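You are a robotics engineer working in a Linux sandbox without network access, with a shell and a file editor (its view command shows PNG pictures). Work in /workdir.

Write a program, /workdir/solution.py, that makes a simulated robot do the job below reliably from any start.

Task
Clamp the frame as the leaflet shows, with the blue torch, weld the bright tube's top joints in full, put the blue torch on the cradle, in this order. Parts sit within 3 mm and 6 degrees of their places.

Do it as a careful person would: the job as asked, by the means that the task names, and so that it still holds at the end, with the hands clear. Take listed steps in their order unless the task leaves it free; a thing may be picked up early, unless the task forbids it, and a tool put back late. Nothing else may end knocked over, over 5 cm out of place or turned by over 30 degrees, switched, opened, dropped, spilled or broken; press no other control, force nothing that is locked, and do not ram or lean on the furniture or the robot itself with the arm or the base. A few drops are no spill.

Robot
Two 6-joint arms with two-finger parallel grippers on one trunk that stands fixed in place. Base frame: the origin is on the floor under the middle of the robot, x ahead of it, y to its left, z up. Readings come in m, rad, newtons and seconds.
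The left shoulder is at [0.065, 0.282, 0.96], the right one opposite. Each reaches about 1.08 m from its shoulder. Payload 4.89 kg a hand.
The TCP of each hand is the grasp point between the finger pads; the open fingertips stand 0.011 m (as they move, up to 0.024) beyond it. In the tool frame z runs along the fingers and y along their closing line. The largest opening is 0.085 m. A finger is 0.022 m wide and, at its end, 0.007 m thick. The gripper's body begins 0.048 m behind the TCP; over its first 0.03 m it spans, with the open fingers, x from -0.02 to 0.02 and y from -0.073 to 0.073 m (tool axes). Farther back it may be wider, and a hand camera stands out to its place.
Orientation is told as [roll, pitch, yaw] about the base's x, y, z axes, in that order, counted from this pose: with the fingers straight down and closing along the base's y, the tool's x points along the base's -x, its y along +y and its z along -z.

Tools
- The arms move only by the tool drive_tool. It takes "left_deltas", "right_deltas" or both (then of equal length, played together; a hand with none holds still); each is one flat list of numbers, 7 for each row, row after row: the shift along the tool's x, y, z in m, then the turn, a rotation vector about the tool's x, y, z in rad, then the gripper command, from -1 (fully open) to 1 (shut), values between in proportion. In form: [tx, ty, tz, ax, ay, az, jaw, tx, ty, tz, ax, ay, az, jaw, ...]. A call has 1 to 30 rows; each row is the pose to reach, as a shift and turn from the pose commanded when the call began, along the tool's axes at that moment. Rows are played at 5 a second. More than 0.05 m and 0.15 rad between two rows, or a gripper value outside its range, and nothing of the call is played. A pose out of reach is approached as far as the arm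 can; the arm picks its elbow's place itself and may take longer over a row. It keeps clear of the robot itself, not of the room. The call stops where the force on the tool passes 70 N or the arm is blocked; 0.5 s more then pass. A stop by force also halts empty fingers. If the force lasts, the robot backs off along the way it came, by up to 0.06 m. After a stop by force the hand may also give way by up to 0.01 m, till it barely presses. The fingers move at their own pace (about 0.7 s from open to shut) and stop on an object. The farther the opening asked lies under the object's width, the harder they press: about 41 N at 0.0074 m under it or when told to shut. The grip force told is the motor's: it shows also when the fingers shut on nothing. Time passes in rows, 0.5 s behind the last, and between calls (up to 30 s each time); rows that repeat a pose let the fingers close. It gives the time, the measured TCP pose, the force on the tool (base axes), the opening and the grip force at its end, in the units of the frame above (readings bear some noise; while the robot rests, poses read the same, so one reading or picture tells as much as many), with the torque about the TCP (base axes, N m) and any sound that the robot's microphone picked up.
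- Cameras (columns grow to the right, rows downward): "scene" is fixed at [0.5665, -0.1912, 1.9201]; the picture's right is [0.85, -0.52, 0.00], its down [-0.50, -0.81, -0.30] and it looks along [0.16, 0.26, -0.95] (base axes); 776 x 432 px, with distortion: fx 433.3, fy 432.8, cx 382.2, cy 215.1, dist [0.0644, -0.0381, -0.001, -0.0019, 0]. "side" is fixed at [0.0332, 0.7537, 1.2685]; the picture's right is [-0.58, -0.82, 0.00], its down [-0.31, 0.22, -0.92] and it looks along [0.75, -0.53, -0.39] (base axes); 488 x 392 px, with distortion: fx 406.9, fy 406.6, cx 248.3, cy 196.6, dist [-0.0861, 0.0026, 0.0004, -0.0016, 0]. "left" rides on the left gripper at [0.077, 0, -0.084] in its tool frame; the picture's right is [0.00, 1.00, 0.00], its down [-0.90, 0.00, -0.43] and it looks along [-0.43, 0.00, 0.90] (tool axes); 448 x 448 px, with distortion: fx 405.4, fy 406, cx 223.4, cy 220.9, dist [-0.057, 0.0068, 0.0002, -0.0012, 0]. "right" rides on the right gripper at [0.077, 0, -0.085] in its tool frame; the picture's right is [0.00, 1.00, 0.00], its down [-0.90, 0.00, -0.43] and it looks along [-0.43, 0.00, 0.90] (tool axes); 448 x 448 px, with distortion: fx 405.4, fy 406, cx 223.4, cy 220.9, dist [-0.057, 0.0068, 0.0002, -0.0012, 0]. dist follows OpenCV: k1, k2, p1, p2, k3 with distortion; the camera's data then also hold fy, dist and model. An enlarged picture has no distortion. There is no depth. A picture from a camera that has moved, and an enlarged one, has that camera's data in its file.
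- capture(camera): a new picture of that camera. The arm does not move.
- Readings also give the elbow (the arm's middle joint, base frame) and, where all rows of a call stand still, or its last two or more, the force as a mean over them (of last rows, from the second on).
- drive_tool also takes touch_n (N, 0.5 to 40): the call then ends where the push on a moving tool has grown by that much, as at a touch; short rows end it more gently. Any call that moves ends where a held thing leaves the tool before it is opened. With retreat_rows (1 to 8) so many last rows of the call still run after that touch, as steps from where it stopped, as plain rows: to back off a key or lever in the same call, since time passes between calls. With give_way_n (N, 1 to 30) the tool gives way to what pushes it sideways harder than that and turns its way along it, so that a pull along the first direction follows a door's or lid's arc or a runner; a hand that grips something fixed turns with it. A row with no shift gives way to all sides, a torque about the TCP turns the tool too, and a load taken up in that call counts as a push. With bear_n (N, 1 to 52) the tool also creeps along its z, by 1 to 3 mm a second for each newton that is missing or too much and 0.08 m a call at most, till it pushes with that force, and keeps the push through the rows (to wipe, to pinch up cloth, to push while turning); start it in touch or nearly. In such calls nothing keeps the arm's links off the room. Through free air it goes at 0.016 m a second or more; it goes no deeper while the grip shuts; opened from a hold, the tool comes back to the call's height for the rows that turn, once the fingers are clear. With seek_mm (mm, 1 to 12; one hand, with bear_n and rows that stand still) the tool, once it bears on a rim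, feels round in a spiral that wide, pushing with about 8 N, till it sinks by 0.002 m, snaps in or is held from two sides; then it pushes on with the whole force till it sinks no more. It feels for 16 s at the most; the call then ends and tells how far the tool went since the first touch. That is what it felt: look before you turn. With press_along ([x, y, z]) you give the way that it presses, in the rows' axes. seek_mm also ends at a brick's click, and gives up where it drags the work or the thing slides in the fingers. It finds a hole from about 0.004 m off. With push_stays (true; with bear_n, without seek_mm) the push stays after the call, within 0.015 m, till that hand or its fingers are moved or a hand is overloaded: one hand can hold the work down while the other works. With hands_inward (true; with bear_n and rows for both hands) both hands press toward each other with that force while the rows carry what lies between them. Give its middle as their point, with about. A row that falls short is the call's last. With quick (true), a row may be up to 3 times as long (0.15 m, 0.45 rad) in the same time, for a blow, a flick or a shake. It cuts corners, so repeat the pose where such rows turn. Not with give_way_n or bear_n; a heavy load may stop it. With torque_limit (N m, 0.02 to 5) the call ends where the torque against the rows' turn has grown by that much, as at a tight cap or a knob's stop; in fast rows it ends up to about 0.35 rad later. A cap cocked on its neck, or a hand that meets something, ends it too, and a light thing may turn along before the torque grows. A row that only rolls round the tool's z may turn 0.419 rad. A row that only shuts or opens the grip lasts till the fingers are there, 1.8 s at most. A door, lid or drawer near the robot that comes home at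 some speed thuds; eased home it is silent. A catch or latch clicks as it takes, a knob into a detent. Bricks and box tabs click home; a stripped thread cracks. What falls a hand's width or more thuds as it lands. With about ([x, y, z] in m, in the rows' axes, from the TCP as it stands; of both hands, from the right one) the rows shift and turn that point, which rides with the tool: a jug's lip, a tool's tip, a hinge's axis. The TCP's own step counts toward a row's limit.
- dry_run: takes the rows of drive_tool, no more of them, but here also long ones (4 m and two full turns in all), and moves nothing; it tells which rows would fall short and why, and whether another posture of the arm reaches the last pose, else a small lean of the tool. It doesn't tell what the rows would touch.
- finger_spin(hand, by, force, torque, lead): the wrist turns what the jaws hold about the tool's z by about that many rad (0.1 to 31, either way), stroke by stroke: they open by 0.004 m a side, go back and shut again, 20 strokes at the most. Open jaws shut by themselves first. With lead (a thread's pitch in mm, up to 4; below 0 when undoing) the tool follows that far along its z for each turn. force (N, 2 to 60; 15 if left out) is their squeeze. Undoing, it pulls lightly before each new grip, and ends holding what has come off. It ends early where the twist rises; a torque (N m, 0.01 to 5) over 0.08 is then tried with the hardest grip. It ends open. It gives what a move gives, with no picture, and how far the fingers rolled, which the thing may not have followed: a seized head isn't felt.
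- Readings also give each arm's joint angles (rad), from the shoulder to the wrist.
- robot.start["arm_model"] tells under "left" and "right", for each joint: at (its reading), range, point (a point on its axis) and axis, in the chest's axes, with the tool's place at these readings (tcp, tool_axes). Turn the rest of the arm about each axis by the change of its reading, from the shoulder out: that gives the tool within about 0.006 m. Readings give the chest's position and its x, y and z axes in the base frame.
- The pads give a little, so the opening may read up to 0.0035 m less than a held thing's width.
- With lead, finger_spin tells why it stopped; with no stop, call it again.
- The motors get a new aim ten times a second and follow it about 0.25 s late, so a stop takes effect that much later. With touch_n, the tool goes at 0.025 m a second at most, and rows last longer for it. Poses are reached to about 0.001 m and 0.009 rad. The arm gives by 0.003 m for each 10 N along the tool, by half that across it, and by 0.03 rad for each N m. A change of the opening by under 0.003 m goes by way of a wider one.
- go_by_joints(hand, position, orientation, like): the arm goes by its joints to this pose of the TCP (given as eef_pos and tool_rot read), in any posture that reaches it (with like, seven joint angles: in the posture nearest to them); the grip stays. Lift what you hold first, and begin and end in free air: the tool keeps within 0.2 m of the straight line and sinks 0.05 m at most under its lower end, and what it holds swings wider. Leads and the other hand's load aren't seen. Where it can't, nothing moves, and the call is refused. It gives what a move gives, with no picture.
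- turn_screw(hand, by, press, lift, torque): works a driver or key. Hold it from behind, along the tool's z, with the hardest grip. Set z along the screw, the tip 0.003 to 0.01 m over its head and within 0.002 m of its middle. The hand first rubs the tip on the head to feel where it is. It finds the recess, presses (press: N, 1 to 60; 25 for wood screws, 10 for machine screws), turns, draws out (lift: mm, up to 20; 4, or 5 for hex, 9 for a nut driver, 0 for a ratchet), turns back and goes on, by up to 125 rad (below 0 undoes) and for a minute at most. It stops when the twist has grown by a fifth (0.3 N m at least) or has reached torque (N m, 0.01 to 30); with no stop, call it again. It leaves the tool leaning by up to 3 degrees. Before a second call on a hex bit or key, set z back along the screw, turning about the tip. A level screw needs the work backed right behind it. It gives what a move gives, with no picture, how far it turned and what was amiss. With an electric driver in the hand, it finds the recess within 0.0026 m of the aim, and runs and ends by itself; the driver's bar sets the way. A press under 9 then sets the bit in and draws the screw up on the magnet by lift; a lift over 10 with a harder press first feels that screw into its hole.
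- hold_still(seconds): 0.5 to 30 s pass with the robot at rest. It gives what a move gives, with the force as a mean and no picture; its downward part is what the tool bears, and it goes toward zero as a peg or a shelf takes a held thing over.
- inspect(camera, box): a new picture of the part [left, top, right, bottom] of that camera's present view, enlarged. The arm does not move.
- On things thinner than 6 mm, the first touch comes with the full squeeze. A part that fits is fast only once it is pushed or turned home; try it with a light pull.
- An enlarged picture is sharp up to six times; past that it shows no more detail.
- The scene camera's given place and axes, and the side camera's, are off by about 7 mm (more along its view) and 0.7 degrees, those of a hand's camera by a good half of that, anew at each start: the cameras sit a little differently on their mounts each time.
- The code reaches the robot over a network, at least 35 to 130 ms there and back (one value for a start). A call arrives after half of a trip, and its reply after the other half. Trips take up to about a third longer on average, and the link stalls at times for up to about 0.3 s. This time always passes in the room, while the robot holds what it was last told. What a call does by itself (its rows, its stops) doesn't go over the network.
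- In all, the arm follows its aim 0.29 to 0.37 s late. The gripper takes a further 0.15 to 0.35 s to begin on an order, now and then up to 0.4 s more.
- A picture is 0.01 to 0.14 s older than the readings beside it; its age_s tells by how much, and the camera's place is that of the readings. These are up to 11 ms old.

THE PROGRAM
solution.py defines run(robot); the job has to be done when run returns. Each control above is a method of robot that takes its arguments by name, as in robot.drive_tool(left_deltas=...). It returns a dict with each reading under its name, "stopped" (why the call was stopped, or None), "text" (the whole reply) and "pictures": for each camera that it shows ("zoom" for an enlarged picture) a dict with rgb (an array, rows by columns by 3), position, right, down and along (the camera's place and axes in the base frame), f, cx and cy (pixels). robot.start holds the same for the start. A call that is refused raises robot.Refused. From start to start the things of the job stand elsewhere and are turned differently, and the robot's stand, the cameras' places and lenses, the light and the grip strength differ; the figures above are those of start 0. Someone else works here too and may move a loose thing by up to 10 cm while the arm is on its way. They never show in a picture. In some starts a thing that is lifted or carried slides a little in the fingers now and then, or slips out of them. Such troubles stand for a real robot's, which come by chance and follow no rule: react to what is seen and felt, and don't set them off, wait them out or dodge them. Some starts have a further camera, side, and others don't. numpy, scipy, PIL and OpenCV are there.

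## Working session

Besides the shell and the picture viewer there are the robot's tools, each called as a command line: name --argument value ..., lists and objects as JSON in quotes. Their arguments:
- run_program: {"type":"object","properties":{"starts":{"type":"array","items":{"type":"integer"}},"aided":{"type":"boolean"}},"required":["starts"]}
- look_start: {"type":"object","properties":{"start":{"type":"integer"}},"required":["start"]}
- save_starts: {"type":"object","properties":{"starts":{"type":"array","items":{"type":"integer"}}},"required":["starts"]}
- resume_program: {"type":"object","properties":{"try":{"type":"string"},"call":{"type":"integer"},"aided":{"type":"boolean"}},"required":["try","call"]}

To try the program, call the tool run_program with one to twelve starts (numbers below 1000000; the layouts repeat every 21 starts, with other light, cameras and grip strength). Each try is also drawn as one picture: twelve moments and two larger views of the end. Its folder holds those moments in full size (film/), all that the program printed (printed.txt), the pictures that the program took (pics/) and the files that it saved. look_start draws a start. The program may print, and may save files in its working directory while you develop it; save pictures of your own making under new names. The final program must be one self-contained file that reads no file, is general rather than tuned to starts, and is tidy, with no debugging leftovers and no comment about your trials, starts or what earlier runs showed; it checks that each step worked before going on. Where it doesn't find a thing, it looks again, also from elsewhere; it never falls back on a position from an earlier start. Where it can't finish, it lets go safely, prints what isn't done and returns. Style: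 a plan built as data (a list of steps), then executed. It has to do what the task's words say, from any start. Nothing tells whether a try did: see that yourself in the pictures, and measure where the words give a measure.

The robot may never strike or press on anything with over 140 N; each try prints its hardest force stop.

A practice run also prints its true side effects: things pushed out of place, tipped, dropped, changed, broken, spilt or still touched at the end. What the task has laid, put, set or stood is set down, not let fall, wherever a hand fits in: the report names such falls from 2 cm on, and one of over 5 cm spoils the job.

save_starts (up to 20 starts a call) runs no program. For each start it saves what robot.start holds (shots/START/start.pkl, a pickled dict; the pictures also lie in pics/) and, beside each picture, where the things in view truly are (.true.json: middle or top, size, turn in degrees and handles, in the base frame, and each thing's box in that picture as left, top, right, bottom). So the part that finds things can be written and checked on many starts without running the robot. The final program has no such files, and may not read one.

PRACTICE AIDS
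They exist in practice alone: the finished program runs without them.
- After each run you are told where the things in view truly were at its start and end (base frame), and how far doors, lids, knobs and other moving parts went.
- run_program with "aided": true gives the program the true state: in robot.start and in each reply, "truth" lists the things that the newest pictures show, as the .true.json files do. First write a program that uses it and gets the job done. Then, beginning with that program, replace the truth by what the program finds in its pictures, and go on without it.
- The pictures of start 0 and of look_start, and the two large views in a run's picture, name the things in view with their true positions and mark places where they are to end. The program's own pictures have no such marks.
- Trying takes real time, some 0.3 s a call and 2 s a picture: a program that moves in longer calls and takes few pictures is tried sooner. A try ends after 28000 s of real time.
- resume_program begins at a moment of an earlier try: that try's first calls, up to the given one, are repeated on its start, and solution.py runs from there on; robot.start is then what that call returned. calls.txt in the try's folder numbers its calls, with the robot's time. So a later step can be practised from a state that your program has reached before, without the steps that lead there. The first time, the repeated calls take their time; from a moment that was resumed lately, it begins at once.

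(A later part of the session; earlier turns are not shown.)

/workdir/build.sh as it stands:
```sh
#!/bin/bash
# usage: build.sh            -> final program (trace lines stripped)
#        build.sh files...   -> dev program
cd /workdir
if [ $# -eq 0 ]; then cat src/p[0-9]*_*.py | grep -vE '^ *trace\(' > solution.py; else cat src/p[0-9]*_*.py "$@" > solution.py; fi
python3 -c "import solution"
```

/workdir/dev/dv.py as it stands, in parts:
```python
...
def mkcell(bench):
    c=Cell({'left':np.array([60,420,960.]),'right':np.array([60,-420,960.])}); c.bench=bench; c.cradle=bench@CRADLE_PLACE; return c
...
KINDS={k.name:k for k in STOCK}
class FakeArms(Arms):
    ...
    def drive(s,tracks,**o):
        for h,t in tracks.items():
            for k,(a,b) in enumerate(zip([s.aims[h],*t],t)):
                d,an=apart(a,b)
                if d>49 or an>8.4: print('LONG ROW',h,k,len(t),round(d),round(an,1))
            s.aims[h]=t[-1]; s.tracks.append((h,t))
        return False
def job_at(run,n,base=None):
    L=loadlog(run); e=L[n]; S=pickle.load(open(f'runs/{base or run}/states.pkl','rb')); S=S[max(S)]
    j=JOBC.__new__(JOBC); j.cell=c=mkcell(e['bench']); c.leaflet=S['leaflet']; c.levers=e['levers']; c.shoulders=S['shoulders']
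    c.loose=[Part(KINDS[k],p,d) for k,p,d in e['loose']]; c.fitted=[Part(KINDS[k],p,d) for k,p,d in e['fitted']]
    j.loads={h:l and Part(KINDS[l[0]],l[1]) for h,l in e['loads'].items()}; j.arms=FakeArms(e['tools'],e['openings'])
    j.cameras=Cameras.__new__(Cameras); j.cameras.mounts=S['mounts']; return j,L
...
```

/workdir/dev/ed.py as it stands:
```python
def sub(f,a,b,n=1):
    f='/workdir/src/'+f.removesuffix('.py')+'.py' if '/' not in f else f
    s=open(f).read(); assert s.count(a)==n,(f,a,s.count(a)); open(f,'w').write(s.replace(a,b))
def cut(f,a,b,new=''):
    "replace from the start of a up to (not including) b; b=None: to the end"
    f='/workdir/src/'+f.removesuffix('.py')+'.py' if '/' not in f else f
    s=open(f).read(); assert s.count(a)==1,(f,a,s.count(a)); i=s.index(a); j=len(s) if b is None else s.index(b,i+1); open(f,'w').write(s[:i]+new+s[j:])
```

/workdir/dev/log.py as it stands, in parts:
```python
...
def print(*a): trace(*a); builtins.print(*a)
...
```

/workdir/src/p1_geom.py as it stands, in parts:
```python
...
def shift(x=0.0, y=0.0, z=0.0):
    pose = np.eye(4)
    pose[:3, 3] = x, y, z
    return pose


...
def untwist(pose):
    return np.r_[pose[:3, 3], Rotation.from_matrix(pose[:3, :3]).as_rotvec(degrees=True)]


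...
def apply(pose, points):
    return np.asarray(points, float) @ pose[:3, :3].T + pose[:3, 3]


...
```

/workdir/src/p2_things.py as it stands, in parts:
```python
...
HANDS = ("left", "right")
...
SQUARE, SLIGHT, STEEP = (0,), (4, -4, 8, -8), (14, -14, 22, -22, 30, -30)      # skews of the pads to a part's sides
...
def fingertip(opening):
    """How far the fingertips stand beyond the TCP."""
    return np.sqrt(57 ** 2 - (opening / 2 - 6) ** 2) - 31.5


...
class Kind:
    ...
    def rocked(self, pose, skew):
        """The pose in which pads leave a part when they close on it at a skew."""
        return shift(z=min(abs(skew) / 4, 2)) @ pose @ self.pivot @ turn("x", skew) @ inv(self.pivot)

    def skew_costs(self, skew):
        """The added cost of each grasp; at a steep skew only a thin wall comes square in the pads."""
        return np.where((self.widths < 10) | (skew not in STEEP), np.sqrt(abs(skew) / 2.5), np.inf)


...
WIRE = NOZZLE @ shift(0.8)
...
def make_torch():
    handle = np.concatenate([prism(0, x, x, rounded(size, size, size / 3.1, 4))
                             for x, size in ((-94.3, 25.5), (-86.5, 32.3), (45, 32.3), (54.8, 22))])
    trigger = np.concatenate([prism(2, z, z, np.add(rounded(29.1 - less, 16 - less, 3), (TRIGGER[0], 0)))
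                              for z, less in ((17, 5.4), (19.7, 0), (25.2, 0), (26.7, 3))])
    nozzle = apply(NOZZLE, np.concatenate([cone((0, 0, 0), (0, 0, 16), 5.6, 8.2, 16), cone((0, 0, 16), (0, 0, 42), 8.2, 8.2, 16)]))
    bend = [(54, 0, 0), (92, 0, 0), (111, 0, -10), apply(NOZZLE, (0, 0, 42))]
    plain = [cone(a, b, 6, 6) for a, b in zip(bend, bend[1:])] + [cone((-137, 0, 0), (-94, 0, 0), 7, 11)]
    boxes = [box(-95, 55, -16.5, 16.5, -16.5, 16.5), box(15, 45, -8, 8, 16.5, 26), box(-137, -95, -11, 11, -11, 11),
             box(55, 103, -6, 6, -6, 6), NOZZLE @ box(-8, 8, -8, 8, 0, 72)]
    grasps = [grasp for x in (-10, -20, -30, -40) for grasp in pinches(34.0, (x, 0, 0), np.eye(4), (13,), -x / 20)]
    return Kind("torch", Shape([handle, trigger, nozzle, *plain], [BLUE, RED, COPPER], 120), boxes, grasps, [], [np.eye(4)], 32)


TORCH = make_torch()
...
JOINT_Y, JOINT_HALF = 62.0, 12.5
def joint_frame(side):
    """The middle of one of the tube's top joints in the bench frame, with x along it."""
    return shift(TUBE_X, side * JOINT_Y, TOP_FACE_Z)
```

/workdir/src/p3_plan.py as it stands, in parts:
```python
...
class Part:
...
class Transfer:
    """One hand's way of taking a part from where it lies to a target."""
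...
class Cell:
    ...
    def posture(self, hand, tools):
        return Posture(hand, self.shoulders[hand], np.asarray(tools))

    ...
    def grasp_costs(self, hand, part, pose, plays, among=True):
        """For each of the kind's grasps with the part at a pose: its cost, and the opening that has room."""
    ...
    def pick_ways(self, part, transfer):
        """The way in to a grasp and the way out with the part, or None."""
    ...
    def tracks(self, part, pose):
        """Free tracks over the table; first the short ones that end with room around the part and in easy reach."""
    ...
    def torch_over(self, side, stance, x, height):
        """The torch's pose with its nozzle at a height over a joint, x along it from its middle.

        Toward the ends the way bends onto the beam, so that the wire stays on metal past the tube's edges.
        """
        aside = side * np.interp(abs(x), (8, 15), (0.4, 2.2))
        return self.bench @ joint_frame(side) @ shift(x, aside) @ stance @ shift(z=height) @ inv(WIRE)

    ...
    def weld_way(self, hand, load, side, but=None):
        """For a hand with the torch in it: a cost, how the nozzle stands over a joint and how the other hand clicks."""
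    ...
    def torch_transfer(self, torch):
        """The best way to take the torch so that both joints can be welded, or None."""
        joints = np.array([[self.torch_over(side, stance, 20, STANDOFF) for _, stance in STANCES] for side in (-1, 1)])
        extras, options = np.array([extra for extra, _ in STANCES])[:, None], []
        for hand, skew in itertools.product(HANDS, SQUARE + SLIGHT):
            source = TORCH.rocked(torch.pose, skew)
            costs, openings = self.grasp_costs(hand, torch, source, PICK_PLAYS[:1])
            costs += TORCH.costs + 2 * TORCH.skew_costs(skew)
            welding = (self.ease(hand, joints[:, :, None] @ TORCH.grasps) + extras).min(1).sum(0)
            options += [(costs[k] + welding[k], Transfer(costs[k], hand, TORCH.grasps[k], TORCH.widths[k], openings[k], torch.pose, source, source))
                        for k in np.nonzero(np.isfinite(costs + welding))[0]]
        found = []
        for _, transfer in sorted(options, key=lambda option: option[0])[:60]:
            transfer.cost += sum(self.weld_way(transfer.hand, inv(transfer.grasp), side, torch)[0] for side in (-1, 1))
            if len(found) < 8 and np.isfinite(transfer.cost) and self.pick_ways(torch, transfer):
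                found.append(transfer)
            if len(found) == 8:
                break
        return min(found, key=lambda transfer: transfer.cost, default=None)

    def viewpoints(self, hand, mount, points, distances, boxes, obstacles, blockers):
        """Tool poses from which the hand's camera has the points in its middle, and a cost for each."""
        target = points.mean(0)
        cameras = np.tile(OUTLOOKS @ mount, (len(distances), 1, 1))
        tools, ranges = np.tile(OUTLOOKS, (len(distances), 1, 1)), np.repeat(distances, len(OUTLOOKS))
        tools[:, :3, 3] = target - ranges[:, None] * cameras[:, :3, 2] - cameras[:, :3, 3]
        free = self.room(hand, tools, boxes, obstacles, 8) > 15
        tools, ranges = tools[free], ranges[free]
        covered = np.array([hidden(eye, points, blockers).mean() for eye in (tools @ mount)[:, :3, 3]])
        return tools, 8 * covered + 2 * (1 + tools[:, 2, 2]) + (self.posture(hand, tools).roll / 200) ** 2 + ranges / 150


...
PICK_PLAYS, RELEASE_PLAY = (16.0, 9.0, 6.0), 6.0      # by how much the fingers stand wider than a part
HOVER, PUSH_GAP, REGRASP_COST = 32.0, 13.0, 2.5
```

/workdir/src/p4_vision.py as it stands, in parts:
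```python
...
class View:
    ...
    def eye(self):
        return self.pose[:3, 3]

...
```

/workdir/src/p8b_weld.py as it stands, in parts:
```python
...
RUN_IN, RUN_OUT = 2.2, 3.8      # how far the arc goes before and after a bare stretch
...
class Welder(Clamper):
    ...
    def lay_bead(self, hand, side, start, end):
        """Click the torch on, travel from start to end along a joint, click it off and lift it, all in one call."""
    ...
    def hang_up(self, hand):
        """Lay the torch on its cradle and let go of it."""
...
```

```bash
cd /workdir && cat > dev/t_x.py <<'E'
exec(open('dev/dv.py').read())
j,L=job_at('022_start5',104); j.begun=set(); j.arms.clicks=0
S=pickle.load(open('runs/022_start5/states.pkl','rb')); j.cell.cradle=S[12]['cradle']
j.measure_nozzle=lambda hand: None; j.has_slid=lambda *a: False
for side in (1,-1):
    j.lay_bead('right',side,-JOINT_HALF-RUN_IN,JOINT_HALF+RUN_OUT)
    h,t=j.arms.tracks[-2]; print(h,len(t)); print(np.array([apply(inv(j.cell.bench@joint_frame(side))@p@j.loads['right'].pose,WIRE[:3,3]) for p in t]).T)
    h2,t2=j.arms.tracks[-1]; print([round((inv(p@j.loads['right'].pose)@q)[2,3],1) for p,q in zip(t,t2)])
j.put=lambda *a: print('put',a[0],untwist(a[1]))
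j.hang_up('right')
for run in ('022_start2',):
    S=pickle.load(open(f'runs/{run}/states.pkl','rb')); S=S[max(S)]
    c=mkcell(S['bench']); c.leaflet=S['leaflet']; c.levers={1:2,-1:2}; c.fitted=[Part(KINDS[k],p,d) for k,p,d in S['fitted']]; tp=Part(TORCH,c.cradle,.5); c.loose=[tp]
    t0=time.time(); t=c.torch_transfer(tp); print(t.cost,untwist(t.grasp),untwist(inv(t.lying)@t.source),time.time()-t0)
E
timeout 560 python3 -u dev/t_x.py
```

```text
Traceback (most recent call last):
  File "/workdir/dev/t_x.py", line 6, in <module>
    j.lay_bead('right',side,-JOINT_HALF-RUN_IN,JOINT_HALF+RUN_OUT)
    ~~~~~~~~~~^^^^^^^^^^^^^^^^^^^^^^^^^^^^^^^^^^^^^^^^^^^^^^^^^^^^
  File "src/p8b_weld.py", line 125, in lay_bead
    stance, press, look = self.take_aim(hand, side)
                          ~~~~~~~~~~~~~^^^^^^^^^^^^
  File "src/p8b_weld.py", line 81, in take_aim
    self.park(other)
    ~~~~~~~~~^^^^^^^
  File "src/p6_move.py", line 54, in park
    for hand in [hand for hand in away if not self.try_travel(hand, self.parking(hand))]:
                                              ~~~~~~~~~~~~~~~^^^^^^^^^^^^^^^^^^^^^^^^^^
  File "src/p6_move.py", line 34, in try_travel
    self.arms.glide(hand, way_out[1:])
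    ~~~~~~~~~~~~~~~^^^^^^^^^^^^^^^^^^^
  File "src/p5_robot.py", line 75, in glide
    return self.drive({hand: [pose for leg in legs for pose in leg + leg[-1:]]}, **options)
           ~~~~~~~~~~^^^^^^^^^^^^^^^^^^^^^^^^^^^^^^^^^^^^^^^^^^^^^^^^^^^^^^^^^^^^^^^^^^^^^^
  File "<string>", line 62, in drive
IndexError: list index out of range
```

```bash
cd /workdir && sed -i 's/            s.aims\[h\]=t\[-1\]; s.tracks.append((h,t))/            if len(t): s.aims[h]=t[-1]; s.tracks.append((h,t))/' dev/dv.py && timeout 560 python3 -u dev/t_x.py
```

```text
  start [-15.9  -0.2  12.3] -15.2 [ 0.   0.   0.   5.2 -6.8 74.9] [0. 0. 0.]
  passed 0 False
right 30
[[-13.8 -12.5 -11.9 -10.7  -9.4  -8.2  -7.   -5.7  -4.5  -3.2  -2.   -0.8   0.5   1.7   3.    4.2   5.4   6.7   7.9   9.2  10.4  11.6  12.9  14.1  15.4  17.2  18.5  19.1  20.   20.5]
 [  2.6   2.3  -0.4  -0.7  -1.   -1.3  -1.3  -1.3  -1.3  -1.3  -1.3  -1.3  -1.3  -1.3  -1.3  -1.3  -1.3  -1.3  -1.2  -0.9  -0.5  -0.2   0.1   0.4   0.5   2.8   2.8   0.5  -0.8  -3.4]
 [ 17.1  17.1  12.4  12.4  12.4  12.4  12.4  12.4  12.4  12.4  12.4  12.4  12.4  12.4  12.4  12.4  12.4  12.4  12.4  12.4  12.4  12.4  12.4  12.4  12.4  17.1  17.1  12.4  22.3  41.6]]
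[np.float64(39.0), np.float64(39.0), np.float64(51.0), np.float64(56.0), np.float64(56.0), np.float64(56.0), np.float64(56.0), np.float64(56.0), np.float64(56.0), np.float64(56.0), np.float64(56.0), np.float64(56.0), np.float64(56.0), np.float64(56.0), np.float64(56.0), np.float64(56.0), np.float64(56.0), np.float64(56.0), np.float64(56.0), np.float64(56.0), np.float64(56.0), np.float64(56.0), np.float64(56.0), np.float64(56.0), np.float64(51.0), np.float64(39.0), np.float64(39.0), np.float64(51.0), np.float64(60.0), np.float64(79.0)]
  start [-15.4  -3.   12.5] -15.2 [ 0.  0.  0.  0.  0. 75.] [0. 0. 0.]
  passed 0 False
right 30
[[-13.2 -11.9 -11.5 -10.2  -9.   -7.8  -6.5  -5.3  -4.   -2.8  -1.6  -0.3   0.9   2.2   3.4   4.6   5.9   7.1   8.4   9.6  10.8  12.1  13.3  14.6  15.8  17.8  19.1  19.5  20.8  22. ]
 [  1.    1.3  -1.3  -1.   -0.7  -0.4  -0.4  -0.4  -0.4  -0.4  -0.4  -0.4  -0.4  -0.4  -0.4  -0.4  -0.4  -0.4  -0.5  -0.8  -1.1  -1.5  -1.8  -2.1  -2.2   0.7   0.7  -2.2  -2.2  -2.2]
 [ 16.8  16.8  12.5  12.5  12.5  12.5  12.5  12.5  12.5  12.5  12.5  12.5  12.5  12.5  12.5  12.5  12.5  12.5  12.5  12.5  12.5  12.5  12.5  12.5  12.5  16.8  16.8  12.5  22.5  42. ]]
[np.float64(37.0), np.float64(37.0), np.float64(49.0), np.float64(54.0), np.float64(54.0), np.float64(54.0), np.float64(54.0), np.float64(54.0), np.float64(54.0), np.float64(54.0), np.float64(54.0), np.float64(54.0), np.float64(54.0), np.float64(54.0), np.float64(54.0), np.float64(54.0), np.float64(54.0), np.float64(54.0), np.float64(54.0), np.float64(54.0), np.float64(54.0), np.float64(54.0), np.float64(54.0), np.float64(54.0), np.float64(49.0), np.float64(37.0), np.float64(37.0), np.float64(49.0), np.float64(58.0), np.float64(77.0)]
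put right [ 925.1 -319.7  830.5   -1.    -0.9   90.4]
6.625725967446645 [-27.3   0.    8.8 169.1   0.   61.6] [ 0.  0.  2. -8.  0. -0.] 9.042519330978394
```

```bash
cd /workdir && cat > dev/t_x.py <<'E'
exec(open('dev/dv.py').read())
for run in ('022_start2',):
    S=pickle.load(open(f'runs/{run}/states.pkl','rb')); S=S[max(S)]
    c=mkcell(S['bench']); c.shoulders=S['shoulders']; c.leaflet=S['leaflet']; c.levers={1:2,-1:2}; c.fitted=[Part(KINDS[k],p,d) for k,p,d in S['fitted']]; tp=Part(TORCH,c.cradle,.5); c.loose=[tp]
    print(c.shoulders)
    for skew in (0,-4,-8):
        src=TORCH.rocked(tp.pose,skew); cs,_=c.grasp_costs('right',tp,src,[16.]); print(skew,np.isfinite(cs).sum())
        for k in np.argsort(cs+TORCH.costs)[:min(np.isfinite(cs).sum(),12)]:
            print('   ',untwist(TORCH.grasps[k]),cs[k].round(2),TORCH.costs[k],c.posture('right',shift(z=HOVER)@src@TORCH.grasps[k]).stretch.round(),[round(c.weld_way('right',inv(TORCH.grasps[k]),s,tp)[0],1) for s in (-1,1)])
    t=c.torch_transfer(tp); print(t.cost,untwist(t.grasp),untwist(inv(t.lying)@t.source))
E
timeout 560 python3 -u dev/t_x.py
```

```text
{'left': array([ 60. , 420.1, 959.9]), 'right': array([  60. , -419.9,  959.9])}
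0 0
-4 41
    [-10.    0.   11.4 180.    0.    0. ] 0.74 0.5 801.0 [inf, inf]
    [-10.    0.   11.4   0.  180.    0. ] 0.74 0.5 801.0 [inf, inf]
    [  -8.     0.    11.3 -179.3   -0.    15.7] 0.8 0.5 801.0 [inf, inf]
    [  -8.     0.    11.3   -0.  -170.    -0. ] 0.8 0.5 801.0 [inf, inf]
    [-12.    0.   11.3 179.3   0.   15.7] 0.83 0.5 803.0 [inf, inf]
    [-12.    0.   11.3   0.  170.    0. ] 0.83 0.5 803.0 [inf, inf]
    [  -6.1    0.    10.7 -177.3   -0.    31.3] 1.01 0.5 803.0 [inf, inf]
    [  -6.1    0.    10.7   -0.  -160.    -0. ] 1.01 0.5 803.0 [inf, inf]
    [-20.    0.   11.4   0.  180.    0. ] 0.74 1.0 801.0 [inf, inf]
    [-20.    0.   11.4 180.    0.    0. ] 0.74 1.0 801.0 [inf, inf]
    [ -18.     0.    11.3   -0.  -170.    -0. ] 0.79 1.0 801.0 [inf, inf]
    [ -18.     0.    11.3 -179.3   -0.    15.7] 0.79 1.0 801.0 [inf, inf]
-8 59
    [-10.    0.   11.4 180.    0.    0. ] 0.4 0.5 783.0 [inf, inf]
    [-10.    0.   11.4   0.  180.    0. ] 0.4 0.5 783.0 [inf, inf]
    [  -8.     0.    11.3 -179.3   -0.    15.7] 0.47 0.5 784.0 [inf, inf]
    [  -8.     0.    11.3   -0.  -170.    -0. ] 0.47 0.5 784.0 [inf, inf]
    [-12.    0.   11.3 179.3   0.   15.7] 0.5 0.5 785.0 [inf, inf]
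    [-12.    0.   11.3   0.  170.    0. ] 0.5 0.5 785.0 [inf, inf]
    [  -6.1    0.    10.7 -177.3   -0.    31.3] 0.71 0.5 786.0 [inf, inf]
    [  -6.1    0.    10.7   -0.  -160.    -0. ] 0.71 0.5 786.0 [inf, inf]
    [-13.9   0.   10.7 177.3   0.   31.3] 0.76 0.5 789.0 [inf, inf]
    [-13.9   0.   10.7   0.  160.    0. ] 0.76 0.5 789.0 [inf, np.float64(2.1)]
    [-20.    0.   11.4   0.  180.    0. ] 0.41 1.0 783.0 [inf, inf]
    [-20.    0.   11.4 180.    0.    0. ] 0.41 1.0 783.0 [inf, inf]
6.626502264606757 [-27.3   0.    8.8 169.1   0.   61.6] [ 0.  0.  2. -8.  0. -0.]
```

```bash
cd /workdir && cat > dev/t_x.py <<'E'
exec(open('dev/dv.py').read())
for run in ('022_start2','022_start1'):
    S=pickle.load(open(f'runs/{run}/states.pkl','rb')); S=S[max(S)]
    c=mkcell(S['bench']); c.shoulders=S['shoulders']; c.leaflet=S['leaflet']; c.levers={1:2,-1:2}; c.fitted=[Part(KINDS[k],p,d) for k,p,d in S['fitted']]; tp=Part(TORCH,c.cradle,.5); c.loose=[tp]
    cs=[c.grasp_costs('right',tp,TORCH.rocked(tp.pose,skew),[16.])[0] for skew in (0,-4,-8)]
    t0=time.time(); print(len(TORCH.grasps))
    for k,g in enumerate(TORCH.grasps):
        if g[2,2]>-.3: continue
        w=[c.weld_way('right',inv(g),s,tp)[0] for s in (-1,1)]
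        if np.isfinite(sum(w)): print('x',apply(g,[0,0,fingertip(34)-13])[0].round(),'lean',np.degrees(np.arctan2(g[0,2],-g[2,2])).round(),'flip',g[1,1].round(),np.array([x[k] for x in cs]),np.array(w))
    print(time.time()-t0)
E
timeout 560 python3 -u dev/t_x.py
```

```text
130
x -10.0 lean 40.0 flip -1.0 [inf inf 1.8] [0.8 0.8]
x -10.0 lean 30.0 flip 1.0 [inf inf 1.2] [0.8 1.1]
x -20.0 lean 40.0 flip 1.0 [inf inf inf] [-0.1 -0.1]
x -20.0 lean 40.0 flip -1.0 [inf inf 1.8] [0.  0.2]
x -20.0 lean 30.0 flip 1.0 [inf inf 1.2] [0.8 0.6]
x -20.0 lean 30.0 flip -1.0 [inf inf 1.2] [2.9 1.4]
x -20.0 lean 20.0 flip 1.0 [inf inf 0.8] [1.3 1.8]
x -30.0 lean 40.0 flip 1.0 [inf inf inf] [-0.3 -0.1]
x -30.0 lean 40.0 flip -1.0 [inf inf inf] [0.  0.1]
x -30.0 lean 30.0 flip 1.0 [inf inf 1.3] [0.8 0.6]
x -30.0 lean 30.0 flip -1.0 [inf inf 1.3] [2.1 0.8]
x -30.0 lean 20.0 flip 1.0 [inf inf 0.8] [0.8 1.5]
x -40.0 lean 40.0 flip 1.0 [inf inf inf] [-0.3 -0.2]
x -40.0 lean 40.0 flip -1.0 [inf inf inf] [0.  0.1]
x -40.0 lean 30.0 flip 1.0 [inf inf 1.3] [0.8 0.6]
x -40.0 lean 30.0 flip -1.0 [inf inf 1.3] [1.7 0.7]
x -40.0 lean 20.0 flip 1.0 [inf inf 0.8] [0.8 1.3]
x -40.0 lean 20.0 flip -1.0 [inf inf 0.8] [2.8 2.2]
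x -40.0 lean 10.0 flip 1.0 [inf 0.9 0.5] [1.5 3.6]
27.616589784622192
130
x -10.0 lean 40.0 flip -1.0 [1.1 1.  1. ] [-0.4  0.1]
x -10.0 lean 30.0 flip 1.0 [0.6 0.6 0.6] [0.3 0.9]
x -10.0 lean 30.0 flip -1.0 [0.6 0.6 0.6] [0.8 1.8]
x -10.0 lean 20.0 flip 1.0 [0.3 0.3 0.3] [0.7 2. ]
x -20.0 lean 40.0 flip 1.0 [inf inf inf] [-1.4 -0.4]
x -20.0 lean 40.0 flip -1.0 [1.1 1.  1. ] [-0.9  0.1]
x -20.0 lean 30.0 flip 1.0 [0.6 0.6 0.6] [0.3 0.6]
x -20.0 lean 30.0 flip -1.0 [0.6 0.6 0.6] [0.7 1.4]
x -20.0 lean 20.0 flip 1.0 [0.3 0.3 0.3] [0.6 1.8]
x -30.0 lean 40.0 flip 1.0 [inf inf inf] [-1.4 -0.4]
x -30.0 lean 40.0 flip -1.0 [1.1 1.  1. ] [-1.1  0.1]
x -30.0 lean 30.0 flip 1.0 [0.6 0.6 0.6] [-0.5  0.3]
x -30.0 lean 30.0 flip -1.0 [0.6 0.6 0.6] [0.1 0.7]
x -30.0 lean 20.0 flip 1.0 [0.3 0.3 0.3] [0.3 1.4]
x -30.0 lean 20.0 flip -1.0 [0.3 0.3 0.3] [1.3 2.9]
x -40.0 lean 40.0 flip 1.0 [inf inf inf] [-1.4 -0.4]
x -40.0 lean 40.0 flip -1.0 [1.2 1.2 1.5] [-1.1 -0.2]
x -40.0 lean 30.0 flip 1.0 [0.7 0.6 0.6] [-0.7  0.3]
x -40.0 lean 30.0 flip -1.0 [0.7 0.6 0.6] [-0.4  0.7]
x -40.0 lean 20.0 flip 1.0 [0.3 0.3 0.3] [0.3 1.3]
x -40.0 lean 20.0 flip -1.0 [0.3 0.3 0.3] [0.7 2.2]
37.65015363693237
```

```bash
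cd /workdir && python3 - <<'E'
exec(open('dev/ed.py').read())
cut('p3_plan','        joints = np.array([[self.torch_over(side, stance, 20','    def viewpoints(','''        options, sources = [], {skew: TORCH.rocked(torch.pose, skew) for skew in SQUARE + SLIGHT}
        for hand in HANDS:
            costs = np.array([self.grasp_costs(hand, torch, source, PICK_PLAYS[:1])[0] + 2 * TORCH.skew_costs(skew) + TORCH.costs
                              for skew, source in sources.items()])
            for grasp, width, cost, source in zip(TORCH.grasps, TORCH.widths, costs.min(0), np.array([*sources.values()])[costs.argmin(0)]):
                for side in (-1, 1):
                    cost += self.weld_way(hand, inv(grasp), side, torch)[0] if cost < np.inf else 0
                if cost < np.inf:
                    options.append(Transfer(cost, hand, grasp, width, width + PICK_PLAYS[0], torch.pose, source, source))
        return next((transfer for transfer in sorted(options, key=lambda option: option.cost) if self.pick_ways(torch, transfer)), None)

''')
sub('p2_things','''np.eye(4), (13,), -x / 20)]
''','''np.eye(4), (13,), -x / 20)
              if grasp[0][0, 2] > 0.1 and grasp[0][2, 2] < -0.6]       # from behind, which leaves the trigger free
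''')
E
cat > dev/t_x.py <<'E'
exec(open('dev/dv.py').read())
for run in ('022_start2','022_start1','022_start3','022_start6'):
    S=pickle.load(open(f'runs/{run}/states.pkl','rb')); S=S[max(S)]
    c=mkcell(S['bench']); c.shoulders=S['shoulders']; c.leaflet=S['leaflet']; c.levers={1:2,-1:2}; c.fitted=[Part(KINDS[k],p,d) for k,p,d in S['fitted']]; tp=Part(TORCH,c.cradle,.5); c.loose=[tp]
    t0=time.time(); t=c.torch_transfer(tp); print(len(TORCH.grasps),t.cost,untwist(t.grasp),untwist(inv(t.lying)@t.source),time.time()-t0)
E
timeout 560 python3 -u dev/t_x.py; ./build.sh dev/log.py dev/main.py
```

```text
31 6.626502264606757 [-27.3   0.    8.8 169.1   0.   61.6] [ 0.  0.  2. -8.  0. -0.] 15.189213514328003
31 1.2930680218252566 [-27.3   0.    8.8 169.1   0.   61.6] [ 0. -0.  0.  0.  0.  0.] 23.203489065170288
31 0.32735203733935037 [-25.7   0.    9.9   0.  150.    0. ] [0. 0. 0. 0. 0. 0.] 27.274275541305542
31 2.257332289512532 [-27.3   0.    8.8 169.1   0.   61.6] [ 0.  0.  0.  0.  0. -0.] 17.036375999450684
```

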